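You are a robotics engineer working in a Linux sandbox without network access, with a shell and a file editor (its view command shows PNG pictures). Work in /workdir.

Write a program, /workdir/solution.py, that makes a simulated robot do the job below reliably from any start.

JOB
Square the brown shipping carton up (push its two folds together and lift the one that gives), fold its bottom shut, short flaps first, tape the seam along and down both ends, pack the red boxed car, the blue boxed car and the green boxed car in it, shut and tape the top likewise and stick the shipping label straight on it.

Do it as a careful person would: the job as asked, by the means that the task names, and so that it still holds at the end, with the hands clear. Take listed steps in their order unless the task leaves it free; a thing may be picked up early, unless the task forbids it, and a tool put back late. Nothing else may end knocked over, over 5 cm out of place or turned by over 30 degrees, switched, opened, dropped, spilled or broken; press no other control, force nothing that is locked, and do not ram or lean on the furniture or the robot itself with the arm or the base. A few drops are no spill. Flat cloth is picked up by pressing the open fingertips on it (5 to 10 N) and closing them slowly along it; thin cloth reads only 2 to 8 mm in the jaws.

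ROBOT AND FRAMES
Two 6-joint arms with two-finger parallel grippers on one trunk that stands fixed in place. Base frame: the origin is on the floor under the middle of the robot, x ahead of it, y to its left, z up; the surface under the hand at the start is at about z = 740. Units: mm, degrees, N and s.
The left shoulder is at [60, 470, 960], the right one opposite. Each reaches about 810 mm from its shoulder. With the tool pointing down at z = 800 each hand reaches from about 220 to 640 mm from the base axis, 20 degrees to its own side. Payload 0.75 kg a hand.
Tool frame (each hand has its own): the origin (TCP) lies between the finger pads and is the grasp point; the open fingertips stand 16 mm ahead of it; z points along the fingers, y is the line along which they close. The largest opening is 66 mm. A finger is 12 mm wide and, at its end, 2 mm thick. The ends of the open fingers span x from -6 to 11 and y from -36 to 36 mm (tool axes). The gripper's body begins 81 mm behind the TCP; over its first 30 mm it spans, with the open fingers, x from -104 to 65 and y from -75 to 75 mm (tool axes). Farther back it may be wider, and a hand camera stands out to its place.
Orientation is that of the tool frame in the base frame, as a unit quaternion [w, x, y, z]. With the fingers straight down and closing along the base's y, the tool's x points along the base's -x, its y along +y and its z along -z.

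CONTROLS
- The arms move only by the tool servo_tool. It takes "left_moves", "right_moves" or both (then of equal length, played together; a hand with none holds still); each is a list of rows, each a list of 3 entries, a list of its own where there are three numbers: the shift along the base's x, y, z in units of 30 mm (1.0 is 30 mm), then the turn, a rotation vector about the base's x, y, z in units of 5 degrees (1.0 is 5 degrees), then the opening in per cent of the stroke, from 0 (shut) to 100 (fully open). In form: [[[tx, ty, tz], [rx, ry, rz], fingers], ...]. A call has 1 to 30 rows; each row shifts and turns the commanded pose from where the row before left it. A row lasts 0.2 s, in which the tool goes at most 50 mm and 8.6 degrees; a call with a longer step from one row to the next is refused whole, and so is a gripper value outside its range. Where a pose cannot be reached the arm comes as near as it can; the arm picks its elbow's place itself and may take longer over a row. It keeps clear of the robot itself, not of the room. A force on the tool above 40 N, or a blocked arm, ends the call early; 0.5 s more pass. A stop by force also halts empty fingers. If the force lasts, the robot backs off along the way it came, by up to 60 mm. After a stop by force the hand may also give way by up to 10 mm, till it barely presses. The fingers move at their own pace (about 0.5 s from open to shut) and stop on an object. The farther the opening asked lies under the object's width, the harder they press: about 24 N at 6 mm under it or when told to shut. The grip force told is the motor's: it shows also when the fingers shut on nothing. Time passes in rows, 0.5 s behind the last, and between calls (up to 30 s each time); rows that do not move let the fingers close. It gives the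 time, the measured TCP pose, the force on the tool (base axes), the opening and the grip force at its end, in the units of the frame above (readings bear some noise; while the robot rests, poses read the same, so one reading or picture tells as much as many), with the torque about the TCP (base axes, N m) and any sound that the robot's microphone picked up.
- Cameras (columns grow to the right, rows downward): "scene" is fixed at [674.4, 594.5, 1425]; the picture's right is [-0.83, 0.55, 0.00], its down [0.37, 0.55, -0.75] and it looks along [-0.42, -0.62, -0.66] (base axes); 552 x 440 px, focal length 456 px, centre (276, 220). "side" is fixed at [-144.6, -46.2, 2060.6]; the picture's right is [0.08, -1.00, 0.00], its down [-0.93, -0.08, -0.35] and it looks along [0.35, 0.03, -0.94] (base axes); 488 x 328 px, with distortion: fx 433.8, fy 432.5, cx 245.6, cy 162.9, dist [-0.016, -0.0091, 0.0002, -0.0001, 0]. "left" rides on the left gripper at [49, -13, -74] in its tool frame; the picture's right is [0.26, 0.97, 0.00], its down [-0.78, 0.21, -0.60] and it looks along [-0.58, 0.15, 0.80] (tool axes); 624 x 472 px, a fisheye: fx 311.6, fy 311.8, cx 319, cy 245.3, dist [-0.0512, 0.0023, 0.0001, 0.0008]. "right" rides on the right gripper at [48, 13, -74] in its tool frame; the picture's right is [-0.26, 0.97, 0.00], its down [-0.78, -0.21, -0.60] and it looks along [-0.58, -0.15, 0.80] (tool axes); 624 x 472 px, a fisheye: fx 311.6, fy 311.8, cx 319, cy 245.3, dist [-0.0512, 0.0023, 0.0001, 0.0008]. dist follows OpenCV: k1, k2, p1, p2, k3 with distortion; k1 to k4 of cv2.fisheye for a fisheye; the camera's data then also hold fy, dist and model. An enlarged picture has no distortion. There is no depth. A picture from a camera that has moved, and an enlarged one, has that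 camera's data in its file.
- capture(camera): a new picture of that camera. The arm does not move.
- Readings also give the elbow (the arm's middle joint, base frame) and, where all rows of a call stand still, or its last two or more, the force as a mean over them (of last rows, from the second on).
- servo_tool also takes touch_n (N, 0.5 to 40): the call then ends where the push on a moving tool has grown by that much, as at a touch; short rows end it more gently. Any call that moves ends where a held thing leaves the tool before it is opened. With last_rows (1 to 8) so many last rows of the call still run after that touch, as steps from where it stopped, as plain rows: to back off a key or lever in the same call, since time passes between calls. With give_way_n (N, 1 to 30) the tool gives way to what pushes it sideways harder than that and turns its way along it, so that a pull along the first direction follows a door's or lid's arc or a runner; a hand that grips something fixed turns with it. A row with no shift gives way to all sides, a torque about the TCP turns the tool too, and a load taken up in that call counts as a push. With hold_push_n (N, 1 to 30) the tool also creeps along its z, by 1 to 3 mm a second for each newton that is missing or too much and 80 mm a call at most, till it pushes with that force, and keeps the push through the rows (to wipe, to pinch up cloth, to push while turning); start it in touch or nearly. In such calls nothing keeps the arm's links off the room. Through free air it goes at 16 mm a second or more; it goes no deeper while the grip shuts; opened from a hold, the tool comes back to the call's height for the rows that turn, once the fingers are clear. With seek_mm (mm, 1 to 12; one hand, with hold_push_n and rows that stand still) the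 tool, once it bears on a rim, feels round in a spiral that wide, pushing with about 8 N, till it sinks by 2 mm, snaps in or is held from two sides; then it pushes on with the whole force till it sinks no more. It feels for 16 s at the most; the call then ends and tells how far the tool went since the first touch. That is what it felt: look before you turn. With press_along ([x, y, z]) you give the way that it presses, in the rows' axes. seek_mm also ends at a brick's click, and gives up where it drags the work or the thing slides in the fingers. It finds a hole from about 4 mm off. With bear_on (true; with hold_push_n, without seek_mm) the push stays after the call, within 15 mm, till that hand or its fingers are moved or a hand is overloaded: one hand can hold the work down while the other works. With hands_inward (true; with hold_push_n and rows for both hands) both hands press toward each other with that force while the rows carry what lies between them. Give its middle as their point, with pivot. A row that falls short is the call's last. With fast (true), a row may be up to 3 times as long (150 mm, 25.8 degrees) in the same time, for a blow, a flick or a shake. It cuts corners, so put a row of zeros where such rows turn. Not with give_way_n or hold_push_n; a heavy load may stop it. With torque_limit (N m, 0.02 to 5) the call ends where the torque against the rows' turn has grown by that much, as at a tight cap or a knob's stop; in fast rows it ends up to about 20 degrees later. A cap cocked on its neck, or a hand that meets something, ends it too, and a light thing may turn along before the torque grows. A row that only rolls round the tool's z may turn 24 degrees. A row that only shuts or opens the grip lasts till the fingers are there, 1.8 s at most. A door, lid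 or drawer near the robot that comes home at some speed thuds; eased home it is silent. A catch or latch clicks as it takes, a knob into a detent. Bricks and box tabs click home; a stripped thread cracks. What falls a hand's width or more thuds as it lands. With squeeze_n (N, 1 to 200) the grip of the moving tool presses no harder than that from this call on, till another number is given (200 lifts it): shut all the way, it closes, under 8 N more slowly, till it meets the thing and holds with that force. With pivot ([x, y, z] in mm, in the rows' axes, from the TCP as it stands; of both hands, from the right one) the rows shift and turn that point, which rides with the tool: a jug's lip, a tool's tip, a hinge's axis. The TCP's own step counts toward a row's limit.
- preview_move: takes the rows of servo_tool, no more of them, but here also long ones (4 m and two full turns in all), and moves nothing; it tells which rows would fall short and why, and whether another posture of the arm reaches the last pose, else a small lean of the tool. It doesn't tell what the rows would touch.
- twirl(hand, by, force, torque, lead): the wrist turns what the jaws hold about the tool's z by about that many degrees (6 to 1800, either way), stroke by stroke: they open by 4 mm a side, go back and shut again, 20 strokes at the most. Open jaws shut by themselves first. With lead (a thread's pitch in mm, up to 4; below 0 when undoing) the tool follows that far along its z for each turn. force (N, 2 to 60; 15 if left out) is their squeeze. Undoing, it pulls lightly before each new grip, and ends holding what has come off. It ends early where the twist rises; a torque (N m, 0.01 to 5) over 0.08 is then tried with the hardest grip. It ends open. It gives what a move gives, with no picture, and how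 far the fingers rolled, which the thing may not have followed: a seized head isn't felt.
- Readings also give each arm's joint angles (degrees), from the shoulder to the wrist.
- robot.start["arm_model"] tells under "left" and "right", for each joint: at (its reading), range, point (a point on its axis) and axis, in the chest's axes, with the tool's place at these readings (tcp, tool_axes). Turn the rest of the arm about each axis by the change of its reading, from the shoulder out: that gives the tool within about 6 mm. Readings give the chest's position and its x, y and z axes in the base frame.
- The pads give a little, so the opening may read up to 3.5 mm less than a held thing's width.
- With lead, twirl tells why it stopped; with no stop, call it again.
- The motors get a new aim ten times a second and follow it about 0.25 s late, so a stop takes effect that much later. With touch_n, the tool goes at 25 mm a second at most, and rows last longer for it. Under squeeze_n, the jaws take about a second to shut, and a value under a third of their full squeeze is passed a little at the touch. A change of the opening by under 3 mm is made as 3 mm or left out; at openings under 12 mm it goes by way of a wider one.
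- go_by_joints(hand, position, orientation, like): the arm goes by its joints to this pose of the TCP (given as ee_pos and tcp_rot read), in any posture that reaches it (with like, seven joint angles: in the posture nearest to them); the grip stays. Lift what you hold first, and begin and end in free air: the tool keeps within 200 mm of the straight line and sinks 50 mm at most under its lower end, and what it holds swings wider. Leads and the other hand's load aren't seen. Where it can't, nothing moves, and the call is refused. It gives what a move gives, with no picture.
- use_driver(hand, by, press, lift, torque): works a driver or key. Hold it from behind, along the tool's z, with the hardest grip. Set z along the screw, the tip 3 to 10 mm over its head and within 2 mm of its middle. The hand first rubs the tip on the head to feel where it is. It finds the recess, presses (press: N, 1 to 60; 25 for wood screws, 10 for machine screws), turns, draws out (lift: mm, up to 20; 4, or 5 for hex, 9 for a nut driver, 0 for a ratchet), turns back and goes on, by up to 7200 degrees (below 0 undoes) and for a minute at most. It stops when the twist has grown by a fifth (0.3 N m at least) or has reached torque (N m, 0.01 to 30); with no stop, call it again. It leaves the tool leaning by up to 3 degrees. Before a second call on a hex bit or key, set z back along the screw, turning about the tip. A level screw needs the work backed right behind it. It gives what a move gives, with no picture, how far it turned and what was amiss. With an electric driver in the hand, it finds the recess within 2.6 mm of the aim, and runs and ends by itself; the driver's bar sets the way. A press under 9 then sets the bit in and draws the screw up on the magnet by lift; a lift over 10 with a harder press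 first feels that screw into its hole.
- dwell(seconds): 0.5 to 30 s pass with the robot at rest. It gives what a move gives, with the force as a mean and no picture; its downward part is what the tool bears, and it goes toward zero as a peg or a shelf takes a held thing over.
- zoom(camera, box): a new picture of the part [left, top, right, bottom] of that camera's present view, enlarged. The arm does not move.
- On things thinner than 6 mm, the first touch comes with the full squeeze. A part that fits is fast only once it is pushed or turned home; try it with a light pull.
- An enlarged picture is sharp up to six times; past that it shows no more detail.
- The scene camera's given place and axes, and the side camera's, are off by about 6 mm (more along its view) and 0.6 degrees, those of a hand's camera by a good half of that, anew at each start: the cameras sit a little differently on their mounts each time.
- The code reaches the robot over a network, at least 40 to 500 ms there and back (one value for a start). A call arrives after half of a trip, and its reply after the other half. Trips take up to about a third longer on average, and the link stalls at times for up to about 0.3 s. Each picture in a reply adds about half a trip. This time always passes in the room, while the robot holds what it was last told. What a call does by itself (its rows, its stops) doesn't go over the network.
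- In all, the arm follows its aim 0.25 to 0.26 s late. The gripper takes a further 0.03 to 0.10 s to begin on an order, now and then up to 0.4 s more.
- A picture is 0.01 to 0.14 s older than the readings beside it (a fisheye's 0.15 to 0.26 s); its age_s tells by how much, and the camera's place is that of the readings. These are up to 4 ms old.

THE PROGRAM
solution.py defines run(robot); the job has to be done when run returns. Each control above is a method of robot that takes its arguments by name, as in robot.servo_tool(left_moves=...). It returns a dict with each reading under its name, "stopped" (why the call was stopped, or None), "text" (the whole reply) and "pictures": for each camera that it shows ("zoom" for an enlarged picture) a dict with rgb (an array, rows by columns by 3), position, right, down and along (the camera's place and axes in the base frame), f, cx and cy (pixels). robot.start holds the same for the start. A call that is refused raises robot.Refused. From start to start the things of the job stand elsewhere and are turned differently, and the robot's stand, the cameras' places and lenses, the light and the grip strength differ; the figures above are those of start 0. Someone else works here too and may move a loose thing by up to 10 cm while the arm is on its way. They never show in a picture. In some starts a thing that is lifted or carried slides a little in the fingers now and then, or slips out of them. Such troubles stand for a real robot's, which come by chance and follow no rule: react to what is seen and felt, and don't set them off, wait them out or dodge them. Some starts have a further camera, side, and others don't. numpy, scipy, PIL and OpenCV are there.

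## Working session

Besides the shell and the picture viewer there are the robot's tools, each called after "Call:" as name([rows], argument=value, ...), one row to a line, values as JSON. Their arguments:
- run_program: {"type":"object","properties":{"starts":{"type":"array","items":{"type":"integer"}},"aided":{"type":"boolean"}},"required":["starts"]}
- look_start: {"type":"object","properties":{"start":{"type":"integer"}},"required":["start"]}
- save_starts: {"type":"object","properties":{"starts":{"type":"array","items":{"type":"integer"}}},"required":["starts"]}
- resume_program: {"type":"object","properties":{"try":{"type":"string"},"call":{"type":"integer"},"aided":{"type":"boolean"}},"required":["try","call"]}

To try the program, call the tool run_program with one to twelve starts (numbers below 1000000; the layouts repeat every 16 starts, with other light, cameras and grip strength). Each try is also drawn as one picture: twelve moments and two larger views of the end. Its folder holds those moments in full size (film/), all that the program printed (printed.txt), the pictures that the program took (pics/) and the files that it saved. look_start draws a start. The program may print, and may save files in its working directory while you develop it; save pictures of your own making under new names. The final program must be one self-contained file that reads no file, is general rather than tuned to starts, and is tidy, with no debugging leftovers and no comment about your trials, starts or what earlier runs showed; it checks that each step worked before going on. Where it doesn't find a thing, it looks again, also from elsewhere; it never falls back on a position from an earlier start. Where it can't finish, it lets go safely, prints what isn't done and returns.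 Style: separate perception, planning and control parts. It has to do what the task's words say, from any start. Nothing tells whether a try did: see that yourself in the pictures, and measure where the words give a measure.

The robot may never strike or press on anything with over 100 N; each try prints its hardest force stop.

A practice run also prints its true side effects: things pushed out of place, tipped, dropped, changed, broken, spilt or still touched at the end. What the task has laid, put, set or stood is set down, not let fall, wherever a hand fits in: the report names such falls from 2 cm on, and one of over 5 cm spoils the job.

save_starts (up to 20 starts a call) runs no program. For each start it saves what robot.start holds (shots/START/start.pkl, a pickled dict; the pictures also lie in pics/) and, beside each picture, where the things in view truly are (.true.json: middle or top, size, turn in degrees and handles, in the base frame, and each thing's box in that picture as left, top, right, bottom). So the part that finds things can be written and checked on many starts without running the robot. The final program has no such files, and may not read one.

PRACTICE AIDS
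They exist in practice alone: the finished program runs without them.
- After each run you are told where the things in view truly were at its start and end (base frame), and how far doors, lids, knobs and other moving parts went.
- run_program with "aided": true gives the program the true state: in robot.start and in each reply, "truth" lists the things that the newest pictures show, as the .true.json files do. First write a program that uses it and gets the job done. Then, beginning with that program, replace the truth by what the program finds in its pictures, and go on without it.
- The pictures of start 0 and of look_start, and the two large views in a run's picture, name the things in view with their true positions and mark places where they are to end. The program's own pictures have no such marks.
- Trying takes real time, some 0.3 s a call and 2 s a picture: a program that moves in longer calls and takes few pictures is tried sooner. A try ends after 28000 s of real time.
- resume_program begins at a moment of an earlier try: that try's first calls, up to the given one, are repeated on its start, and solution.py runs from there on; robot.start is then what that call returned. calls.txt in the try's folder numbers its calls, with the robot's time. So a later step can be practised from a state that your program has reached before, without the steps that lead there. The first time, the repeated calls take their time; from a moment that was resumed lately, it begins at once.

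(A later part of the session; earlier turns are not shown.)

```bash
cd /workdir && cat src/f_space.py src/g_post.py src/k_ctrl.py src/p_job.py
```

```text
# ---------------------------------------------------------------- planning: room and routes

class Box:
    """A block about the origin of a frame."""

    def __init__(self, frame, size):
        self.frame, self.half = frame, np.asarray(size, float) / 2

    @classmethod
    def between(cls, frame, low, high):
        return cls(frame @ Pose(np.add(low, high) / 2), np.subtract(high, low))

    def balls(self, spacing=22.0):
        """Balls (x, y, z, radius) that fill the block."""
        radius = min(self.half.min(), spacing * 0.7)
        axes = [np.linspace(-h, h, int(np.ceil(2 * h / spacing)) + 1) for h in self.half - radius]
        points = self.frame.at(np.stack(np.meshgrid(*axes), -1).reshape(-1, 3))
        return np.column_stack([points, np.full(len(points), radius)])


FIXTURES = {"table": Box.between(Pose(), (150, -1500, 600), (1500, 1500, TABLE)),
            "robot": Box.between(Pose(), (-400, -700, 700), (172, 700, 846))}


def hand_balls(side, opening):
    """Balls (x, y, z, radius) that make up a hand, in its tool's frame."""
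    finger = [(0, 1.2, 15.5, 1.5), (7, 1.2, 15.5, 1.5), (-1, 3, 8, 3.3), (7, 3, 8, 3.3), (-4, 6, -3, 6), (7, 6, -3, 6),
              (-7, 10, -17, 9), (7, 10, -17, 9), (-10, 15, -34, 12), (9, 15, -34, 12), (-15, 18, -56, 13),
              (16, 18, -56, 13)]
    balls = [(x, s * (opening / 2 + y), z, r) for x, y, z, r in finger for s in (-1, 1)]
    balls += [(x, y, -86, 18) for x in (-15, 8) for y in np.linspace(-60, 60, 7)]
    balls += [(-52, 0, -110, 20), (-72, 0, -100, 24), (-84, 0, -108, 24), (28, 10 * SIDE[side], -84, 10),
              (48.5, 13 * SIDE[side], -74, 14)]
    return np.array(balls + [(0, 0, z, 35) for z in (-120, -147, -174, -198)], float)


def placed(pose, balls):
    return np.column_stack([pose.at(balls[:, :3]), balls[:, 3]])


def arm_balls(side, joints, errors, hand):
    """Balls that make up an arm with its hand, in the base frame."""
    elbow, wrist, tool = arm_chain(side, joints + errors.zeros)
    links = np.concatenate([np.linspace(wrist, elbow, 9)[1:], np.linspace(elbow, shoulder(side), 6)[1:3]])
    return np.concatenate([placed(tool, hand), np.column_stack([links, np.full(len(links), 36.0)])])


class Room:
    """What one arm has to keep clear of: blocks, and the balls of the other arm."""

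    def __init__(self, side, errors, hand, boxes, balls=None):
        self.side, self.errors, self.hand, self.balls = side, errors, hand, balls
        self.names = list(boxes)
        self.axes = np.array([box.frame.R for box in boxes.values()])
        self.middles = np.array([box.frame.p for box in boxes.values()])[:, None]
        self.halves = np.array([box.half for box in boxes.values()])[:, None]

    def gaps(self, joints):
        """The least distance to each block and, last, to the other arm."""
        own = arm_balls(self.side, joints, self.errors, self.hand)
        beyond = np.abs((own[:, :3] - self.middles) @ self.axes) - self.halves
        outside = np.sqrt((np.maximum(beyond, 0) ** 2).sum(-1)) + np.minimum(beyond.max(-1), 0)
        other = np.inf
        if self.balls is not None:
            other = (cdist(own[:, :3], self.balls[:, :3]) - own[:, 3:] - self.balls[:, 3]).min()
        return np.append((outside - own[:, 3]).min(1), other)

    def follow(self, poses, joints):
        """The postures along a row of tool poses; None where a joint's end or the straight wrist is met."""
        postures = []
        for pose in poses:
            following = self.errors.joints(pose, joints)
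            if (following is None or joint_margin(following) < 3 or following[2] < 22 or abs(following[4]) < WRIST_BENT
                    or np.abs(following - joints).max() > 45):
                return None
            postures.append(following)
            joints = following
        return postures

    def route(self, start, goal, margin=28.0):
        """Postures that lead from start to goal, as far from all things as margin or the two ends; else None."""
        ends = [(q, self.gaps(q)) for q in (start, goal)]
        reach = vec(9, 9, 7, 4, 4.5, 2.5)

        def free(q):
            needed = np.min([np.maximum(gaps - 1.5, -8) + 0.2 * max(0, np.linalg.norm((q - end) * reach) - 25)
                             for end, gaps in ends], axis=0)
            return q[2] > 21 and (self.gaps(q) >= np.minimum(margin, needed)).all()

        def joined(a, b):
            count = int(np.linalg.norm((b - a) * reach) / 20) + 2
            shares = np.linspace(0, 1, count)[1:]
            return all(free(a + share * (b - a)) for share in np.append(shares[count // 2::4], shares))

        def raised(q, height):
            return self.errors.joints(self.errors.tool(q).shifted(0, 0, height), q)

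        for height in (0, 60, 140):
            path = [start] + [raised(q, height) for q in (start, goal) if height] + [goal]
            if all(q is not None and joint_margin(q) > 2 for q in path[1:-1]) and all(map(joined, path, path[1:])):
                return self.shortened(path, joined)
        return self.shortened(self.searched(start, goal, joined, reach), joined)

    def searched(self, start, goal, joined, reach):
        """Grow a tree of postures from either end till they meet."""
        chance = np.random.default_rng(1)
        low = np.maximum(np.minimum(start, goal) - vec(35, 45, 45, 60, 50, 50), JOINT_LOW + vec(3, 3, 22, 3, 3, 3))
        high = np.minimum(np.maximum(start, goal) + vec(20, 15, 30, 60, 50, 50), JOINT_HIGH - vec(3, 3, 30, 3, 3, 3))
        trees = [[[start]], [[goal]]]

        def nearest(tree, q):
            return tree[int(np.linalg.norm((np.array([branch[-1] for branch in tree]) - q) * reach, axis=1).argmin())]

        for attempt in range(2500):
            grown, other = trees[attempt % 2], trees[1 - attempt % 2]
            toward = chance.uniform(low, high)
            branch = nearest(grown, toward)
            step = toward - branch[-1]
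            q = branch[-1] + step * min(1, chance.uniform(40, 260) / np.linalg.norm(step * reach))
            if joined(branch[-1], q):
                grown.append(branch + [q])
                meeting = nearest(other, q)
                if joined(q, meeting[-1]):
                    return (grown[-1] + meeting[::-1])[::-1 if attempt % 2 else 1]
        return None

    @staticmethod
    def shortened(path, joined):
        if path is None:
            return None
        at, kept = 0, []
        while at < len(path) - 1:
            at = next((k for k in range(len(path) - 1, at + 1, -1) if joined(path[at], path[k])), at + 1)
            kept.append(path[at])
        return kept


# ---------------------------------------------------------------- planning: postures

DOWN = rot_y(180)
HAND_CORNERS = np.array([(x, y, z) for x in (-104, 65) for y in (-75, 75) for z in (-81, -140)]
                        + [(0, y, 16) for y in (-36, 36)], float)


def rest_joints(side):
    """A posture out of the way, high over the arm's own side."""
    pose = Pose((300, -430 * SIDE[side], 1040), rot_z(15 * SIDE[side]) @ DOWN)
    return arm_solutions(side, pose)[0]


def looking_poses(side, target, elevation, distance, bearing, above=12.0):
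    """Tool poses, rolled all round, whose camera sees a target from one direction, above the picture's middle."""
    eye = target + distance * turn(heading(bearing - 90), elevation) @ heading(bearing)
    along = unit(target - eye)
    for roll in range(0, 360, 30):
        right = unit(np.cross(heading(roll) + 0.01 * EZ, along))
        pose = Pose(eye, np.column_stack([right, np.cross(along, right), along])) @ hand_camera(side).inv()
        yield pose.turned(pose.y, -above, about=eye)


def view_posture(room, present, target, distance, elevation=60.0, bearing=None, unlike=()):
    """A posture near the present one that sees a target about as asked, and not from the bearings in unlike."""
    found = []
    for rise, stretch in ((0, 1.0), (-12, 1.0), (15, 1.0), (0, 1.25), (-20, 1.25), (20, 1.25)):
        for direction in range(0, 360, 20):
            cost = 2 * abs(rise) + 150 * (stretch - 1) + sum(4 * max(0, 60 - abs(wrap(direction - b))) for b in unlike)
            cost += 0 if bearing is None else 3 * abs(wrap(direction - bearing))
            for pose in looking_poses(room.side, target, elevation + rise, distance * stretch, direction, 18.0):
                found += [(cost + np.abs(q - present) @ vec(.5, .5, .5, .5, .3, .3) + 100 * (q[4] * present[4] < 0), q)
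                          for q in room.errors.solutions(pose)
                          if joint_margin(q) > 10 and abs(q[3]) < 110 and q[4] > 15 and q[2] > 40]
    return next((q for _, q in sorted(found, key=lambda pair: pair[0]) if room.gaps(q).min() > 30), None)


def survey_postures(side, carton, count):
    """Postures, as unlike as may be, from which a hand's camera sees the whole flat carton."""
    middle = carton.at(SHORT / 2, 0, 10)
    found = []
    for bearing in range(0, 360, 30):
        for elevation, distance in ((85, 290), (62, 290), (42, 330), (65, 380)):
            for pose in looking_poses(side, middle, elevation, distance, bearing):
                corners = pose.at(HAND_CORNERS)
                if (corners[:, 2].min() < TABLE + 140 or carton.local(corners)[:, 1].max() > 170
                        or corners[:, 0].max() > max(580, middle[0] + 150)):
                    continue
                found += [q for q in arm_solutions(side, pose)
                          if joint_margin(q) > 12 and abs(q[3]) < 80 and abs(q[4]) > 15 and q[2] > 40]
    found = np.array(found)
    scaled = found * vec(2, 1.5, 1, 1, 1, 0.5)
    chosen = [int(np.abs(found[:, 3:] - vec(0, 70, 0)).sum(1).argmin())]
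    while len(chosen) < count:
        chosen.append(int(np.linalg.norm(scaled[:, None] - scaled[chosen], axis=2).min(1).argmax()))
    tour = chosen[:1]
    while len(tour) < count:
        tour.append(min(set(chosen) - set(tour), key=lambda k: np.abs(found[k] - found[tour[-1]]).max()))
    return found[tour]


# ---------------------------------------------------------------- control

ROW_SECONDS = 0.2
STROKE = 66.0


class Trouble(Exception):
    """A step did not come off."""


class Arm:
    """One arm: where it truly is (pose), where it is meant to be (aim) and what it was told (sent).

    Its joints sag under gravity and stick within a dead band, so orders lead the aim by both."""

    SAG = vec(0.13, 0.143, 0.167, 0.58, 0.58, 0.58)
    GIVE = vec(0.68, 0.2, 0.19, 1.15, 0.45, 1.5)
    STICK = vec(0.14, 0.28, 0.26, 0.15, 0.15, 0.15)
    STICK_UNDER_LOAD = vec(0, 0.06, 0.03, 0.1, 0.1, 0.1)

    def __init__(self, side):
        self.side = side
        self.errors = ArmErrors(side)
        self.sent = None
        self.load = None
        self.nose = FINGERTIP
        self.burden = np.zeros((0, 4))
        self.grip = STROKE

    def read(self, reply):
        key = self.side + "_"
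        self.reading = Pose(reply[key + "ee_pos"], from_quat(reply[key + "tcp_rot"]))
        self.joints = np.array(reply[key + "joint angles"], float)[[0, 1, 3, 4, 5, 6]]
        self.force = np.array(reply.get(key + "mean force", reply[key + "ft_force"]), float)
        self.opening = float(reply[key + "opening"])
        if self.sent is None:
            self.give_in()

    @property
    def pose(self):
        return self.errors.tool(self.joints) @ arm_chain(self.side, self.joints)[2].inv() @ self.reading

    def hand(self, opening=None):
        """Balls that make up the hand and what it holds."""
        return np.concatenate([hand_balls(self.side, self.grip if opening is None else opening), self.burden])

    def balls(self):
        return arm_balls(self.side, self.posture, self.errors, self.hand())

    def give_in(self):
        """Take the present place as the aim, as the robot does after a stop."""
        self.sent, self.aim, self.posture = self.reading, self.pose, self.joints
        self.lean, self.trim, self.push = np.zeros(6), np.zeros(6), np.zeros(3)

    def recalibrate(self, errors):
        self.errors, self.aim = errors, errors.tool(self.posture)

    def order(self, aim, push):
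        """Take on a new aim and a force to push with there; returns the pose to ask for."""
        joints = self.errors.joints(aim, self.posture)
        if joints is None:
            raise Trouble(f"the {self.side} arm cannot reach {aim.p.round()}")
        own, lever = own_weight(self.side, joints), levers(self.side, joints, self.nose)
        borne = -lever @ push
        if self.load:
            borne += levers(self.side, joints, self.load[1])[:, 2] * -9.81 * self.load[0]
        bracing = self.GIVE * (lever @ (push - self.push))
        self.lean = np.clip(self.lean + (joints - self.posture + bracing) / 0.1, -1, 1)
        self.trim = self.trim * np.exp(-np.abs(joints - self.posture).max() / 25)
        self.aim, self.posture, self.push = aim, joints, push
        stick = self.STICK + self.STICK_UNDER_LOAD * np.abs(own + borne)
        return arm_chain(self.side, joints + self.lean * stick - self.SAG * own - self.GIVE * borne + self.trim)[2]

    def compliance(self):
        """How far (mm) the nose gives for each newton, as a matrix."""
        lever = levers(self.side, self.posture, self.nose)
        return lever.T @ (np.radians(self.GIVE)[:, None] * lever) * 1000

    def felt(self):
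        """The force with which the nose pushes, from how the joints are deflected."""
        miss = self.posture - self.errors.joints(self.pose, self.posture)
        doubt = self.STICK + self.STICK_UNDER_LOAD * np.abs(own_weight(self.side, self.posture))
        bends = levers(self.side, self.posture, self.nose) * (self.GIVE / doubt)[:, None]
        return self.push + np.linalg.solve(bends.T @ bends + np.eye(3) / 400, bends.T @ (miss / doubt))

    def row(self, aim, push):
        """The row of servo_tool that heads for an aim."""
        order = self.order(aim, push)
        shift, spun = order.p - self.sent.p, to_rotvec(order.R @ self.sent.R.T)
        shift *= min(1.0, 49.0 / max(np.linalg.norm(shift), 1e-9))
        spun *= min(1.0, 8.5 / max(np.linalg.norm(spun), 1e-9))
        self.sent = moved_camera(self.sent, np.append(shift, spun))
        return [np.round(shift / 30, 6).tolist(), np.round(spun / 5, 6).tolist(), self.grip / STROKE * 100]

    def correct(self):
        """Lead each joint further toward its aim by what it now falls short."""
        miss = np.clip(self.posture - self.errors.joints(self.pose, self.posture), -2, 2)
        astray = np.abs(miss) > 0.08
        self.trim = self.trim + np.where(astray & (self.lean * np.sign(miss) > 0.5), miss, 0)
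        self.lean = np.where(astray, np.sign(miss), self.lean)


class Rig:
    """The robot's controls, in terms of true poses."""

    def __init__(self, robot):
        self.robot = robot
        self.arms = {side: Arm(side) for side in SIDES}
        self.left, self.right = self.arms["left"], self.arms["right"]
        self.table_tints = {}
        self.things = {}
        self.note(robot.start)

    def note(self, reply):
        self.reply = reply
        for arm in self.arms.values():
            arm.read(reply)
        return reply

    def steps(self, paths, speed, spin):
        """One aim per row for each hand, through its waypoints, the hands keeping step."""
        aims = {side: [self.arms[side].aim] for side in paths}
        for leg in range(max(len(path) for path in paths.values())):
            ends = {side: path[min(leg, len(path) - 1)] for side, path in paths.items()}
            gaps = [aims[side][-1].gap(end) for side, end in ends.items()]
            count = max(1, int(np.ceil(max(max(mm / speed, deg / spin) for mm, deg in gaps) / ROW_SECONDS)))
            for side, end in ends.items():
                start = aims[side][-1]
                aims[side] += [start.toward(end, (k + 1) / count) for k in range(count)]
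        return {side: poses[1:] for side, poses in aims.items()}

    def move(self, paths=None, grips=None, pushes=None, speed=180.0, spin=35.0, rest=0, **options):
        """Straight moves through waypoints, openings in mm, pushes in N; returns why they were stopped, or None."""
        paths = {side: [path] if isinstance(path, Pose) else list(path) for side, path in (paths or {}).items()}
        for side, grip in (grips or {}).items():
            self.arms[side].grip = float(np.clip(grip, 0, STROKE))
            paths.setdefault(side, [self.arms[side].aim])
        for side in pushes or {}:
            paths.setdefault(side, [self.arms[side].aim] * 3)
        return self.play(self.steps(paths, speed, spin), rest, pushes, **options)

    def play(self, aims, rest=0, pushes=None, **options):
        """Send one row for each aim; each hand's push changes evenly on the way."""
        plans = {}
        for side, poses in aims.items():
            now = self.arms[side].push
            plan = list(zip(poses, np.linspace(now, (pushes or {}).get(side, now), len(poses) + 1)[1:]))
            plans[side] = plan + plan[-1:] * rest
        for first in range(0, len(next(iter(plans.values()))), 30):
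            rows = {side + "_moves": [self.arms[side].row(aim, push) for aim, push in plan[first:first + 30]]
                    for side, plan in plans.items()}
            stopped = self.note(self.robot.servo_tool(**rows, **options))["stopped"]
            if stopped:
                for side in aims:
                    self.arms[side].give_in()
                return stopped
        return None

    def settle(self, *sides, within=1.5, tries=3):
        """Trim out what is left between aim and place."""
        for _ in range(tries):
            astray = [arm for arm in map(self.arms.get, sides) if max(arm.aim.gap(arm.pose)) > within]
            if not astray:
                return
            for arm in astray:
                arm.correct()
            self.play({arm.side: [arm.aim] for arm in astray}, rest=1)

    def room(self, side, without=(), opening=None, alone=False):
        """What an arm has to keep clear of, leaving out the things whose names begin as given."""
        arm, other = self.arms[side], self.arms[SIDES[side == "left"]]
        boxes = {name: box for name, box in {**FIXTURES, **self.things}.items() if not name.startswith(tuple(without))}
        return Room(side, arm.errors, arm.hand(opening), boxes, None if alone else other.balls())

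    def best_posture(self, side, poses, without=(), opening=None):
        """The posture at the first of these poses from which an arm follows them best, and the room it then has."""
        room, best = self.room(side, without, opening, alone=True), (None, -np.inf)
        poses = [a.toward(b, share) for a, b in zip(poses, poses[1:] + poses[-1:])
                 for share in np.arange(0, 1, 1 / np.ceil(max(np.divide(a.gap(b), (40, 15))) + 1e-6))]
        for first in self.arms[side].errors.solutions(poses[0]):
            postures = room.follow(poses, first)
            if postures:
                score = min(min(room.gaps(q).min(), 2 * joint_margin(q), 2 * (q[2] - 20), 2 * abs(q[4]) - 10, 30)
                            for q in postures)
                score -= np.abs(first - self.arms[side].posture).sum() / 100 + 12 * (first[4] < 0)
                best = max(best, (first, score), key=lambda pair: pair[1])
        return best

    def go(self, side, goal, grip=None, without=(), rest=0, pace=1.0):
        """Take an arm round all known things to a posture, or to a pose by its nearest posture."""
        arm = self.arms[side]
        room = self.room(side, without, None if grip is None else max(grip, arm.grip))
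        goals = [goal]
        if isinstance(goal, Pose):
            goals = sorted((q for q in arm.errors.solutions(goal) if joint_margin(q) > 2 and abs(q[4]) > WRIST_BENT),
                           key=lambda q: np.abs(q - arm.posture).sum())
        route = next(filter(None, (room.route(arm.posture, q) for q in goals)), None)
        if route is None:
            raise Trouble(f"the {side} arm finds no way")
        arm.grip = arm.grip if grip is None else grip
        stopped = self.travel(side, route, rest, pace)
        if stopped:
            raise Trouble(f"the {side} arm was stopped on its way: {stopped}")

    def travel(self, side, route, rest=0, pace=1.0):
        """Move by the joints through postures; where the wrist is nearly straight, rows won't do."""
        arm, postures = self.arms[side], []
        arm.trim = np.zeros(6)
        route = [arm.posture] + list(np.reshape(route, (-1, 6)))
        for a, b in zip(route, route[1:]):
            probes = [arm.errors.tool(q) for q in np.linspace(a, b, 9)]
            mm, deg = 8 * np.max([p.gap(q) for p, q in zip(probes, probes[1:])], axis=0)
            count = int(max(mm / 215, deg / 38, np.abs(b - a).max() / 46) / pace / ROW_SECONDS) + 1
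            postures += list(np.linspace(a, b, count + 1)[1:])
        while postures:
            bent = [q[4] * np.sign(arm.posture[4]) > WRIST_BENT for q in postures]
            count = bent.index(False) if False in bent else len(bent)
            rows, postures = [arm.errors.tool(q) for q in postures[:count]], postures[count:]
            stopped = rows and self.play({side: rows}, 0 if postures else rest, {side: np.zeros(3)})
            if postures and not stopped:
                beyond = [k for k, q in enumerate(postures) if abs(q[4]) > WRIST_BENT] or [len(postures) - 1]
                for count in beyond[:9:2]:
                    stopped = self.swing(side, postures[count])
                    if stopped != "refused":
                        break
                postures = postures[min(count + 1, len(postures) - 1):] if abs(arm.posture[4]) > WRIST_BENT else []
            if stopped:
                return stopped
        return None

    def swing(self, side, joints):
        """Go to a posture by the joints."""
        arm, pose = self.arms[side], arm_chain(side, joints)[2]
        try:
            stopped = self.note(self.robot.go_by_joints(
                hand=side, position=pose.p.tolist(), orientation=to_quat(pose.R),
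                like=np.insert(joints, 2, 0.0).tolist()))["stopped"]
        except self.robot.Refused:
            return "refused"
        arm.give_in()
        if not stopped:
            arm.sent, arm.aim, arm.posture = pose, arm.errors.tool(joints), joints
        return stopped

    def view(self, camera, picture):
        """A picture with the camera's true pose, its colour cast and what the robot itself hides of it."""
        view = View(picture)
        view.camera = camera
        if camera in self.arms:
            arm = self.arms[camera]
            view.joints = nearest_joints(camera, arm.reading, arm.joints)
            view.mount = arm.reading.inv() @ view.pose
            view.pose = arm.errors.camera(view)
        view.hide(np.concatenate([arm_balls(side, arm.joints, arm.errors, hand_balls(side, arm.opening))
                                  for side, arm in self.arms.items()]))
        if camera not in self.table_tints:
            self.table_tints[camera] = table_tint(view)
        view.table_tint = self.table_tints[camera]
        return view

    def look(self, camera):
        return self.view(camera, self.robot.capture(camera=camera)["pictures"][camera])


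# ---------------------------------------------------------------- the job

def survey(rig):
    """Find the flat carton and use it to calibrate both arms."""
    for side in SIDES:
        rig.swing(side, rest_joints(side))
    views = [rig.look(name) for name in rig.cameras]
    carton, score = spot_flat_carton(views + [View(picture) for picture in rig.robot.start["pictures"].values()])
    log('spot', carton.p, yaw_of(carton.x), score)
    errors, shots = {side: ArmErrors(side) for side in SIDES}, []
    for side in SIDES:
        arm, known = rig.arms[side], 0
        for joints in survey_postures(side, carton, 9):
            rig.travel(side, joints, rest=2)
            views.append(rig.look(side))
            view = views[-1]
            sighting = sight_flat_carton(view, carton, 45 if known < 3 else 25)
            if sighting:
                shots.append((side, view.joints, view.mount, sighting))
                known += 1
                if known <= 3:
                    carton, errors, _ = calibrate_arms(shots, carton, errors)
                    arm.recalibrate(errors[side])
        log(side, known)
        rig.travel(side, rest_joints(side), rest=2)
    carton, errors, misfits = calibrate_arms(shots, carton, errors)
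    log(misfits, carton.p, yaw_of(carton.x))
    for side in SIDES:
        rig.arms[side].recalibrate(errors[side])
    for view in views:
        if view.camera in SIDES:
            view.pose = errors[view.camera].camera(view)
    return carton, views
```

```bash
cd /workdir && cat src/h_plan.py src/dev.py
```

```text
# ---------------------------------------------------------------- planning: steps and obstacles

# A step: where each hand goes, the force with which it then pushes, and the speed.
Step = namedtuple("Step", "hands pushes speed", defaults=[None, 40.0])
CAMERA_EDGE, TIP_MIDDLE, BACK_EDGE = vec(9, 0, 17), vec(3.2, 0, 17), vec(-2.5, 0, 17)
SLACK = {side: np.zeros(3) for side in SIDES}


def reaching(point, R, nose=TIP_MIDDLE):
    """The tool pose with these axes that has its nose at a point."""
    return Pose(point - R @ nose, R)


def track(steps, side):
    return [step.hands[side] for step in steps if side in step.hands]


def stations(xs, ys, yaws, height):
    """Frames for the rim to choose from, with a cost for straying from the first."""
    return [(Pose((x, y, TABLE + height), rot_z(yaw)), np.hypot(x - xs[0], y - ys[0]) / 25 + abs(yaw - yaws[0]) / 6)
            for x in xs for y in ys for yaw in yaws]


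def carton_box(carton):
    """A block round the carton and its flaps."""
    angles = np.radians(carton.flaps)
    out = 74 * np.maximum(-np.sin(angles), 0) + np.tile(HALF_WALLS + 1.5, 2)
    return Box.between(carton.rim, (-out[2], -out[3], -carton.depth), (out[0], out[1], 3 + 71 * np.cos(angles).max()))


def open_carton_boxes(carton):
    boxes = {}
    for number, angle in enumerate(carton.flaps):
        half = (SHORT, LONG)[number % 2] / 2
        wall = carton.rim @ Pose(CREASES[number], rot_z(90 * number))
        boxes[f"carton wall {number}"] = Box.between(wall, (-2, -half, -TALL), (2, half, 0))
        boxes[f"carton flap {number}"] = Box.between(wall.turned(wall.y, -angle), (-2, -half, 0), (2, half, 74))
    return boxes


def gun_boxes(gun):
    return {"gun handle": Box.between(gun, (-157, -11, 0), (-20, 11, 45)),
            "gun roll": Box.between(gun, (-20, -30, 0), (88, 79, 58)),
            "gun nose": Box.between(gun, (80, -50, 0), (152, 15, 58))}


def feeder_boxes(label):
    return {"feeder": Box.between(label, (-60, -36, -75), (60, 84, 0)),
            "feeder label": Box.between(label, (-38, -57, -2), (38, -36, 0))}


def leaflet_boxes(leaflet):
    board = leaflet.turned(leaflet.x, -np.degrees(np.arctan2(*LEAFLET_TOP[1:])))
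    return {"leaflet": Box.between(board, (-215, -5, -40), (215, 110, 300)),
            "leaflet foot": Box.between(leaflet, (-215, 10, 0), (215, 200, 30))}


# ---------------------------------------------------------------- planning: squaring

DIAGONAL = 36.0


def fold_span(angle):
    """The distance between the two outer folds once the walls have opened by an angle."""
    return np.sqrt(LONG ** 2 + SHORT ** 2 + 2 * LONG * SHORT * np.cos(np.radians(angle)))


def fold_hands(left, right, fold, left_lean, right_lean):
    """Both hands, fingertips spread along the folds, leaning away from each other."""
    across = unit(right - left)
    down = np.cross(fold, across)
    return {"left": reaching(left, axes_zx(turn(fold, -left_lean) @ down, across), CAMERA_EDGE),
            "right": reaching(right, axes_zx(turn(fold, right_lean) @ down, -across), CAMERA_EDGE)}


def beside_folds(flat, gap, left_height, right_height, lean):
    return fold_hands(flat.at(-LONG / 2 - gap, -10, left_height), flat.at(LONG / 2 + SHORT + gap, -10, right_height),
                      flat.y, lean, lean)


def opening_steps(flat, left_height, right_height, lean):
    """Push the two folds together and lift the right one, which gives."""
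    left, right = flat.at(-LONG / 2, -10, left_height), flat.at(LONG / 2 + SHORT, -10, right_height)
    steps = [Step(beside_folds(flat, -2, left_height, right_height, lean), None, 15),
             Step(beside_folds(flat, 0, left_height, right_height, lean),
                  {"left": 11 * flat.x - EZ, "right": -11 * flat.x})]
    for angle, force in ((8, 15), (16, 14.5), (25, 12), (35, 8)):
        right = left + LONG * flat.x + turn(flat.y, -angle) @ flat.x * SHORT
        push = force * unit(right - left)
        steps.append(Step(fold_hands(left, right, flat.y, lean, lean - 0.4 * angle),
                          {"left": push - EZ, "right": 0.5 * EZ - push}, 30))
    return steps


def standing_steps(flat, station):
    """Lift the opening carton, turn its bottom up, bend it past square so that it stays, and stand it down."""
    first, steps = flat.at(60, -10, 0), []
    swing = wrap(yaw_of(station.x) + DIAGONAL - yaw_of(flat.x))
    for angle, force, height, lean, tip, share in (
            (45, 6, 60, 20, 0, 0), (60, 4.5, 110, 28, 0, 0), (75, 4, 150, 38, 0, 0.1), (90, 3.5, 180, 45, 0, 0.25),
            (95, 3.5, 230, 55, 15, 0.5), (95, 3.5, 230, 70, 40, 0.7), (95, 3.5, 230, 82, 65, 0.85),
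            (95, 3.5, 220, 90, 90, 1), (105, 3.2, 190, 90, 90, 1), (124, 3.2, 180, 90, 90, 1),
            (135, 3.2, 175, 90, 90, 1), (115, 2, 165, 90, 90, 1), (102, 1, 152, 90, 90, 1), (92, 0, 150, 90, 90, 1),
            (50, 0, 150, 90, 90, 1)):
        middle = np.append((first + share * (station.p - first))[:2], TABLE + height)
        across = rot_z(share * swing) @ flat.x
        half, fold = across * fold_span(angle) / 2, turn(across, -tip) @ np.cross(EZ, across)
        steps.append(Step(fold_hands(middle - half, middle + half, fold, lean, lean),
                          {"left": force * across + 0.5 * EZ, "right": 0.5 * EZ - force * across}, 55))
    return steps


# ---------------------------------------------------------------- planning: flaps

class Flap:
    """One flap, by its crease and the level direction that leads out of the carton there."""

    def __init__(self, rim, number):
        self.out, self.crease = rim.R @ heading(90 * number), rim.at(CREASES[number])
        self.along = np.cross(EZ, self.out)

    def inward(self, angle):
        """The direction in which the flap is pushed shut."""
        return turn(self.along, -angle) @ -self.out

    def face(self, angle, radius):
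        """A point on the outer face."""
        return self.crease + turn(self.along, -angle) @ EZ * radius - 1.9 * self.inward(angle)

    def hand(self, angle, radius, lean, camera_out=False):
        """The pose in which a hand that leans outward has its fingertips on the flap."""
        R = axes_zx(turn(self.along, lean) @ -EZ, (EZ - self.out) * (-1 if camera_out else 1))
        rocked = 5.8 * abs(np.sin(np.radians(90 - angle - lean)))
        return reaching(self.face(angle, radius), rot_z(20) @ R if camera_out else R).advanced(-rocked)


def folding_steps(rim, long, strokes, speed=40.0):
    """Both hands fold two facing flaps; a stroke is an angle, a radius, the hands' lean and a force."""
    flaps = {"left": Flap(rim, 1 if long else 2), "right": Flap(rim, 3 if long else 0)}
    return [Step({side: flap.hand(angle, radius, lean, long and side == "right") for side, flap in flaps.items()},
                 {side: force * flap.inward(angle) for side, flap in flaps.items()}, speed)
            for angle, radius, lean, force in strokes]


def short_flap_steps(rim, angle=0.0):
    """Fold the short flaps well past shut, so that they stay down; and come away."""
    away = folding_steps(rim, False, [(100, 40, 29, 3), (50, 42, 29, 0)], 60)
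    away.append(Step({side: pose.advanced(-70) for side, pose in away[-1].hands.items()}, SLACK, 120))
    return folding_steps(rim, False, [(angle - 16, 55, 80, 0), (angle, 55, 80, 0), (8, 55, 76, 5), (20, 55, 66, 5),
                                      (40, 55, 48, 5), (65, 53, 30, 5), (92, 42, 28, 5), (112, 40, 29, 6),
                                      (134, 38, 29, 8)]), away


def long_flap_steps(rim, angle=0.0):
    """Bring the long flaps to where they bear on the short ones; shut them from there; and come away."""
    away = folding_steps(rim, True, [(50, 55, 50, 0), (25, 70, 50, 0)], 60)
    away.append(Step({side: pose.advanced(-40) for side, pose in away[-1].hands.items()}, SLACK, 100))
    return (folding_steps(rim, True, [(angle - 18, 60, 80, 0), (angle, 60, 80, 0), (angle / 2 + 2, 60, 80, 4),
                                      (8, 60, 78, 5), (17, 60, 72, 7), (21, 60, 70, 11), (24, 60, 70, 14)], 20),
            folding_steps(rim, True, [(35, 60, 58, 8), (50, 58, 52, 7), (70, 55, 50, 7), (90, 50, 50, 8)], 30), away)


def spreading_steps(rim):
    """Bend both long flaps outward from inside."""
    flaps = {"left": Flap(rim, 1), "right": Flap(rim, 3)}
    return [Step({side: reaching(flap.face(angle, radius) + (3.8 + gap) * flap.inward(angle),
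                                 axes_zx(turn(flap.along, lean) @ -EZ, -flap.out), BACK_EDGE)
                  for side, flap in flaps.items()},
                 {side: -force * flap.inward(angle) for side, flap in flaps.items()})
            for angle, radius, lean, gap, force in ((0, 92, 14, 20, 0), (0, 58, 14, 20, 0), (8, 58, 14, 0, 0),
                                                    (0, 58, 14, 0, 5), (-20, 58, 16, 0, 6), (-45, 58, 25, 0, 6),
                                                    (-15, 60, 14, 12, 0), (-10, 100, 14, 10, 0))]


def sliding_tracks(carton, goal):
    """Ways for the right hand to pinch the near long flap and slide the carton to a goal, from and to free air."""
    flap, angle = Flap(carton.rim, 3), carton.flaps[3]
    up = turn(flap.along, -angle) @ EZ
    for lean in (0, 12, 24):
        for camera in (1, -1):
            grip = reaching(flap.crease + up * 48, axes_zx(turn(flap.inward(angle), lean) @ -up, camera * carton.rim.x))
            path = [carton.rim.toward(goal, share) @ carton.rim.inv() @ grip for share in np.linspace(0, 1, 7)]
            yield [grip.advanced(-45)] + path + [path[-1].advanced(-45)]


# ---------------------------------------------------------------- planning: turning the carton over
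#
# The body is a frame in the middle between the walls, x along the seam and z toward the end that is still open.

BODY_TO_RIM = Pose((0, 0, 53.3))
BODY_CORNERS = np.array([(x, y, z) for x in (-HALF_WALLS[0], HALF_WALLS[0]) for y in (-HALF_WALLS[1], HALF_WALLS[1])
                         for z in (-55.2, 126.4)])


def set_on_table(body, height=0.0):
    return body.shifted(0, 0, TABLE + height - body.at(BODY_CORNERS)[:, 2].min())


def open_carton(body):
    return Carton(body @ BODY_TO_RIM, RIM_ON_BOTTOM, np.zeros(4))


def quarter_turn(body, goal, spot, last_lean):
    """Both hands press the long walls at one spot and roll the carton over by a right angle."""
    camera, steps = goal.R.T @ -EZ, []
    rolling = [(share, 20, 0, 8, 70) for share in np.linspace(0, 1, 7)]
    for share, height, gap, force, speed in [(0, 0, 25, 0, 40), (0, 0, 0, 0, 40), (0, 0, 0, 8, 40), *rolling,
                                             (1, -2, 0, 7, 30), (1, -2, 0, 0, 30), (1, 5, 25, 0, 40)]:
        R = body.toward(goal, share).R
        carried = set_on_table(Pose((1 - share) * body.at(spot) + share * goal.at(spot) - R @ spot, R), height)
        lean, hands, pushes = last_lean * max(0.0, 4 * share - 3), {}, {}
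        for side in SIDES:
            inward = SIDE[side] * np.sign(body.y[1]) * carried.y
            hands[side] = reaching(carried.at(spot) - inward * (HALF_WALLS[1] + gap + 0.1 * lean),
                                   axes_zx(turn(np.cross(EZ, inward), lean) @ inward, R @ camera))
            pushes[side] = force * inward + 0.6 * EZ * (height > 10)
        steps.append(Step(hands, pushes, speed))
    return steps


def turning_over(body, station, sense):
    """The body on its side and on its bottom at the station, each with the spot that is pressed and the lean."""
    axis = station.y * np.sign(station.y @ body.y)
    down = np.column_stack([np.cross(axis, -EZ), axis, -EZ])
    lying, upright = (set_on_table(Pose(station.p, turn(station.y, sense * angle) @ down)) for angle in (90, 180))
    along = 45 * np.sign(lying.x[2])
    return (lying, vec(along, 0, -21), 0), (upright, vec(along, 0, 37), 12)


# ---------------------------------------------------------------- planning: taping

ROLLER, ROLLER_RADIUS, PINCH = vec(138, -37, 29), 12.5, vec(-41, 0, 20)
ON_WALL, ON_TOP = HALF_WALLS[0] + ROLLER_RADIUS, 1.9 + ROLLER_RADIUS
GUN_BALLS = np.concatenate([
    Box.between(Pose(), (-157, -11, 14), (-27, 11, 44)).balls(), Box.between(Pose(), (-5, -15, 0), (75, 65, 58)).balls(30),
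    [(*(vec(34, 25, z) + 39 * heading(a)), 15) for a in range(0, 360, 30) for z in (14, 44)],
    [(x, y, z, r) for x, y, r in ((138, -37, 12.5), (126, -15, 10), (103, -5, 14)) for z in (10, 29, 48)]])


def gun_grip(gun):
    return reaching(gun.at(-36, 0, 13), axes_zx(turn(gun.y, -35) @ -EZ, gun.x), FINGERTIP)


def hanging_gun(values=(0, 0, 0, 0, 0, 0)):
    """The gun's frame in the tool's: its nose sinks between the pads; values shift and turn it from there."""
    return gun_grip(Pose()).inv() @ Pose(PINCH, rot_y(12)) @ nudge(np.array(values, float)) @ Pose(-PINCH)


def gun_steps(rim, held, strokes, left=None):
    """A stroke gives the roller's place along the seam and over the rim, the gun's slope, and the push."""
    steps = []
    for along, height, slope, ahead, up in strokes:
        R = axes_zx(-rim.y, turn(rim.y, slope) @ rim.x)
        gun = Pose(rim.at(along, 0, height) - R @ ROLLER, R)
        pushes = {"right": up * EZ - ahead * rim.x, **({} if left is None else {"left": left})}
        steps.append(Step({"right": gun @ held.inv()}, pushes, 25))
    return steps


BEFORE_WALL = [(150, -40, 97, 0, 0), (132, -46, 99, 0, 0)]
UP_WALL = [(ON_WALL, -46, 99, 7, 0), (ON_WALL, -25, 96, 7, 2), (ON_WALL, -4, 93, 7, 2), (ON_WALL, -1, 92, 2.5, 2)]
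ONTO_TOP = [(ON_WALL, 0, 90, 2.5, 2), (115, 10, 88, 2, 2), (110, 18, 86, 2, 2), (93, 18, 84, 2, 1),
            (93, ON_TOP, 82, 1.5, -9), (45, ON_TOP, 78, 2, -10), (45, ON_TOP, 78, 0.5, -10)]
ALONG_TOP = [(-20, ON_TOP, 56, 2, -10)]
TO_THE_EDGE = [(-96, ON_TOP, 42, 2, -9), (-110, 12, 40, 1.5, -6), (-122, 2, 38, 1, -4), (-124, -8, 37, 1, -2)]
DOWN_WALL = [(-ON_WALL, -8, 37, -7, -2), (-ON_WALL, -40, 37, -7, -2)]
TEAR_OFF = [(-121, -40, 40, 0, 0), (-150, -10, 45, 0, 0), (-175, 50, 50, 0, 0)]
WHOLE_STROKE = BEFORE_WALL + UP_WALL + ONTO_TOP + ALONG_TOP + TO_THE_EDGE + DOWN_WALL + TEAR_OFF


def over_both_flaps(rim, height, along=-55.0, across=0.0, lean=18.0):
    """The left hand, fingertips spread across the seam."""
    return reaching(rim.at(along, across, height), axes_zx(turn(rim.y, -lean) @ -EZ, -rim.x))


def behind_the_gun(rim, height):
    """The left hand, shut, on the far flap beside the tape."""
    return reaching(rim.at(50, 55, height), axes_zx(turn(rim.R @ heading(210), 22) @ -EZ, -rim.y))


# ---------------------------------------------------------------- planning: packing
#
# A car's frame lies in the middle of its box, x along it. The hand takes it by one end and leans over the other,
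# which keeps the hand's body between the flaps.

FLOOR = TABLE + 7.6
BERTHS = ((61.0, 31.0), (-61.0, -31.0), (0.0, 0.0))


def car_grip(car, size, tilt=28.0, offset=-38.0, roll=0.0):
    R = turn(car.x, roll) @ axes_zx(turn(car.y, tilt) @ -car.z, car.x)
    return reaching(car.at(offset, 0, size[2] / 2 - 19), R)


def either_end(car):
    return [car, car @ Pose(R=rot_z(180))]


def berth(rim, size, number, height):
    """Where a car is let go: across the carton, and at its ends rolled so that the hand leans to the middle."""
    along, roll = BERTHS[number]
    R = turn(rim.y, -roll) @ rim.R @ rot_z(90)
    return Pose(vec(*rim.at(along, 0, 0)[:2], FLOOR + height + np.abs(R[2]) @ size / 2), R)


def packing_track(rim, size, number, held):
    """Over the carton, inside it, and down; the last car stops short so that the fingers open above the others."""
    return [berth(rim, size, number, height) @ held.inv() for height in (190, 70, 9 * (number == 2))]


# ---------------------------------------------------------------- planning: the label

LABEL_BALLS = Box.between(Pose(), (-38, -57, -24), (38, 57, 2)).balls()
LABEL_PINCH = vec(0, -43, 0)


def label_grip(label, pitch, slant, camera):
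    """The hand at the label's free end, dipping by pitch and turned by slant in the plane of its pads."""
    plane = turn(label.x, -pitch) @ label.R
    return reaching(label.at(LABEL_PINCH), axes_zy(plane @ heading(90 - slant), -camera * plane[:, 2]))


def held_label(slant, camera):
    return label_grip(Pose(), 0, slant, camera).inv()


def label_seat(rim, along=0.0):
    """Where the label goes: on the near long flap, lengthwise, between the seam and the edge."""
    return rim @ Pose((along, -31, 2.2), rot_z(90))


def laying_track(seat, held, pitch):
    """The hanging far edge touches first; the hand then sinks and draws back, which unrolls the label."""
    dip = np.radians(pitch + 12)
    touch, poses = 100 * np.sin(dip), []
    for height in (touch + 45, touch + 12, 0.8 * touch, 0.5 * touch, 12):
        pinch = seat.at(0, 57 - np.sqrt(100 ** 2 - min(height, touch) ** 2), height)
        R = turn(seat.x, -pitch) @ seat.R
        poses.append(Pose(pinch - R @ LABEL_PINCH, R) @ held.inv())
    return poses


def on_label(rim, seat, along, height):
    place = rim.local(seat.at(0, along, height))
    return over_both_flaps(rim, place[2], place[0], place[1], 25.0)

# ---------------------------------------------------------------- dev helpers
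import pickle, time, sys
from PIL import Image
np.set_printoptions(precision=1, suppress=True, linewidth=200)
_log=None
def log(*a):
    global _log
    if _log is None: _log=open('log.txt','w')
    print(*a,file=_log,flush=True)
def save_view(v, name, **extra):
    Image.fromarray(v.rgb).save(name + '.png')
    d=dict(p=v.pose.p,R=v.pose.R,f=v.f,c=v.c,fisheye=v.fisheye,dist=v.dist); d.update(extra)
    pickle.dump(d, open(name + '.pkl', 'wb'))
def load_view(name):
    name=name[:-4] if name.endswith(('.png','.pkl')) else name
    d=pickle.load(open(name+'.pkl','rb'))
    v=View.__new__(View); v.rgb=np.array(Image.open(name+'.png').convert('RGB'))
    v.pose=Pose(d['p'],d['R']); v.f=d['f']; v.c=d['c']; v.fisheye=d['fisheye']; v.dist=d['dist']; v.size=vec(v.rgb.shape[1],v.rgb.shape[0]); v.extra=d
    return v
def short(n): return n.replace('brown shipping ','').replace('carton ','')
class Spy:
    """counts calls, keeps truth"""
    def __init__(s,robot): s._r=robot; s.start=robot.start; s.Refused=robot.Refused; s.n=0; s.truth={}; s.fresh={}; s.take(robot.start)
    def take(s,r):
        if 'truth' in r: s.fresh={short(t['name']):t for t in r['truth']}; s.truth.update(s.fresh)
    def __getattr__(s,k):
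        f=getattr(s._r,k)
        def g(**kw):
            r=f(**kw); s.n+=1; s.take(r); return r
        return g
def snap(rig, cam, name, at=None, radius=200):
    v=rig.look(cam) if at is None else rig.look_closer(cam,np.asarray(at,float),radius)
    save_view(v,name,arms={s:(a.pose.p,a.pose.R,a.joints,a.opening,a.force) for s,a in rig.arms.items()},truth=dict(rig.robot.truth),cam=cam)
    return v
def _enc(v):
    if isinstance(v,Pose): return ('POSE',v.p,v.R)
    if isinstance(v,Box): return ('BOX',v.frame.p,v.frame.R,v.half*2)
    if isinstance(v,ArmErrors): return ('ERR',v.side,v.values)
    if isinstance(v,dict): return {k:_enc(x) for k,x in v.items()}
    if isinstance(v,list): return [_enc(x) for x in v]
    if type(v).__name__ in globals() and hasattr(v,'__dict__') and not isinstance(v,(View,type)): return ('OBJ',type(v).__name__,_enc(v.__dict__))
    return v
def _dec(v):
    if isinstance(v,tuple) and v and isinstance(v[0],str):
        if v[0]=='POSE': return Pose(*v[1:])
        if v[0]=='BOX': return Box(Pose(*v[1:3]),v[3])
        if v[0]=='ERR': return ArmErrors(*v[1:])
        if v[0]=='OBJ': o=object.__new__(globals()[v[1]]); o.__dict__.update(_dec(v[2])); return o
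    if isinstance(v,dict): return {k:_dec(x) for k,x in v.items()}
    if isinstance(v,list): return [_dec(x) for x in v]
    return v
class DevRig(Rig):
    """stores its state before each move so that any call can be resumed"""
    def keep(s):
        n=s.robot.n
        if n==getattr(s,'kept',None): return
        s.kept=n
        with open('states.pkl','ab') as f:
            pickle.dump((n,dict(arms={k:_enc(a.__dict__) for k,a in s.arms.items()},things=_enc(s.things),tints=s.table_tints,truth=s.robot.truth,kw=_enc(s.kw))),f)
    def move(s,*a,**k): s.keep(); return Rig.move(s,*a,**k)
    def go(s,*a,**k): s.keep(); return Rig.go(s,*a,**k)
    def play(s,*a,**k): s.keep(); return Rig.play(s,*a,**k)
def mark(rig,name,**kw):
    rig.kw.update(kw); rig.note(rig.robot.dwell(seconds=0.5)); rig.keep(); log('MARK',name,'call',rig.robot.n,'clock',rig.reply['clock'])
def mkrig(robot,ck=None,call=None):
    robot=Spy(robot)
    if ck is None: rig=DevRig(robot); rig.kw={}; return rig
    robot.start=dict(robot.start); robot.start.setdefault('pictures',{}); rig=DevRig(robot)
    if True:
        with open('/workdir/runs/'+ck+'/states.pkl','rb') as f:
            while True:
                n,d=pickle.load(f)
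                if n>=call: break
        robot.n=call
        for s,a in d['arms'].items(): rig.arms[s].__dict__.update(_dec(a))
        rig.things=_dec(d['things']); rig.table_tints=d.get('tints',{}); rig.kw=_dec(d['kw'])
    robot.truth={**d['truth'],**robot.truth}; rig.note(robot.start)
    return rig
def st(rig,tag='',stop=None,sides=SIDES):
    s=f'{tag} #{rig.robot.n} '
    for k in sides:
        a=rig.arms[k]; s+=f'|{k[0]} p{a.pose.p} e{a.pose.p-a.aim.p}{to_rotvec(a.pose.R@a.aim.R.T)} F{a.force.round().astype(int)} o{a.opening}'
    snd=[l for l in rig.reply['text'].split('\n') if not l.startswith(('left_','right_','clock','chest','left joints allow','right joints allow','stopped'))]
    log(' '.join(s.split()), stop or '', snd or '')
def angles(rig,cam='side',kinds=('carton',)):
    rig.robot.capture(camera=cam); T=dict(rig.robot.fresh)
    if 'carton' not in T or not any(k in T for k in ('left wall','right wall')): rig.robot.capture(camera='scene'); T.update(rig.robot.fresh)
    if 'left wall' not in T and 'right wall' in T: T['left wall']=T['right wall']
    s=' '.join(''.join(w[0] for w in k.split())+'=%g'%t['now'] for k,t in sorted(T.items()) if 'now' in t and abs(t['now'])>0.9 and k not in ('back wall','right wall'))
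    for k in kinds:
        if k in T: t=T[k]; s+=f" {k}{[int(x) for x in t.get('centre',t.get('top'))]} y{t['yaw']:.0f} t{t.get('tilt','')}"
    log('    ',s)
def tip_pose(point,R,tip=(3,0,17)): return Pose(np.asarray(point,float)-R@vec(*tip),R)
def tthings(rig):
    for k,t in rig.robot.truth.items():
        if 'size' in t and 'centre' in t and k not in('carton','shipping label'): rig.things[k]=Box(Pose(t['centre'],rot_z(t['yaw'])),t['size'])
def tight(rig,side,pose,without=(),opening=None):
    room=rig.room(side,without,opening); out=[]
    for q in rig.arms[side].errors.solutions(pose):
        g=room.gaps(q); n=room.names+['arm']; out.append(f"{q.round().astype(int)} m{joint_margin(q):.0f} "+' '.join(f'{n[k]}:{g[k]:.0f}' for k in np.argsort(g)[:3]))
    log('tight',side,' | '.join(out))
def film(rig,at,radius=260,cams=('scene',)):
    rig.nf=getattr(rig,'nf',0)+1
    for c in cams: snap(rig,c,f'f{rig.nf:02d}{c}',at if c in rig.fixed else None,radius)

def zoomh(rig,cam,name,box):
    v=rig.place(cam,View(rig.robot.zoom(camera=cam,box=np.clip(box,0,(624,472,624,472)).tolist())['pictures']['zoom']))
    save_view(v,name,arms={s:(a.pose.p,a.pose.R,a.joints,a.opening,a.force) for s,a in rig.arms.items()},truth=dict(rig.robot.truth),cam=cam); return v
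def tcarton(rig):
    t=rig.robot.truth['carton']; return Pose(t['centre'][:2]+[740],rot_z(t['yaw']))
def tg(rig,cam='side'):
    rig.robot.capture(camera=cam); t=rig.robot.fresh.get('red tape gun')
    if not t: rig.robot.capture(camera='right'); t=rig.robot.fresh.get('red tape gun')
    if t:
        c,h=rig.right.pose.local(t['centre']),rig.right.pose.local(t['handles'][0]); d=c-h
        log('    gun c',c,'h',h,'droop %.1f side %.1f'%(np.degrees(np.arctan2(d[2],d[0])),np.degrees(np.arcsin(d[1]/np.linalg.norm(d)))),[k for k in rig.robot.fresh if 'tape' in k and 'gun' not in k])
ROLLER=vec(138,-36,29)
def gun_balls(H):
    b=[Box.between(Pose(),(-157,-11,14),(-27,11,44)).balls(),Box.between(Pose(),(-5,-15,0),(75,65,58)).balls(30),np.array([(34+40*np.cos(a),25+40*np.sin(a),z,15) for a in np.linspace(0,6.28,12) for z in (14,44)]),np.array([(x,y,z,r) for x,y,r in((138,-36,12.5),(126,-15,10),(103,-5,14)) for z in (10,29,48)])]
    return placed(H,np.concatenate(b))
def gun_at(point,s,phi):
    x=-(np.cos(np.radians(phi))*s+np.sin(np.radians(phi))*EZ); R=axes_zx(np.cross(EZ,s),x); return Pose(point-R@ROLLER,R)
def true_hold(rig,cam='side'):
    rig.robot.capture(camera=cam); t=rig.robot.truth['red tape gun']
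    c,h=rig.right.pose.local(t['centre']),rig.right.pose.local(t['handles'][0]); d=c-h
    R=axes_zx(np.cross(d,-EY),d); R=R@rot_z(-10.25); H=Pose((c+h)/2-R@vec(-47,8.5,29),R); a=rig.right
    a.burden=gun_balls(H); a.load=(0.25,H.at(10,10,25)); a.nose=H.at(ROLLER); return H
def wrench_torques(k,q,F,M):
    e,w,t=arm_chain(k,q); s=SIDE[k]; base=rot_z(s*q[0]); fore=base@rot_y(q[1]+q[2])
    axes=np.array([s*EZ,base[:,1],base[:,1],s*fore[:,2],fore@rot_z(s*q[3])[:,1],s*t.z]); piv=np.array([shoulder(k)]*2+[e,w,w,w])
    return ((np.cross(t.p-piv,F)/1000+M)*axes).sum(1)
JD=[]
def jdata(rig,sides=SIDES,tag=0):
    for k in sides:
        a=rig.arms[k]; qc=nearest_joints(k,a.sent,a.joints); q=nearest_joints(k,a.reading,a.joints)
        JD.append((k,q,qc,wrench_torques(k,q,np.array(rig.reply[k+'_ft_force']),np.array(rig.reply[k+'_moment'])),a.lean.copy(),tag))
    pickle.dump(JD,open('jd.pkl','wb'))

def dump_view(v,name,**extra):
    d=_enc({k:x for k,x in v.__dict__.items() if k in('pose','f','c','fisheye','dist','size','camera','joints','mount','table_tint')}); d['png']=cv2.imencode('.png',v.rgb)[1]; d['hid']=np.packbits(v.hidden); d['extra']=_enc(extra)
    pickle.dump(d,open(name+'.view','wb'))
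def read_view(path):
    d=pickle.load(open(path,'rb')); v=View.__new__(View); v.rgb=cv2.imdecode(d.pop('png'),1); h=d.pop('hid'); v.hidden=np.unpackbits(h)[:v.rgb.shape[0]*v.rgb.shape[1]].reshape(v.rgb.shape[:2])>0
    v.tint=v.table_tint=None; v.ballots={}; v.__dict__.update(_dec(d)); v.name=os.path.basename(path)[:-5]; return v
import os
```

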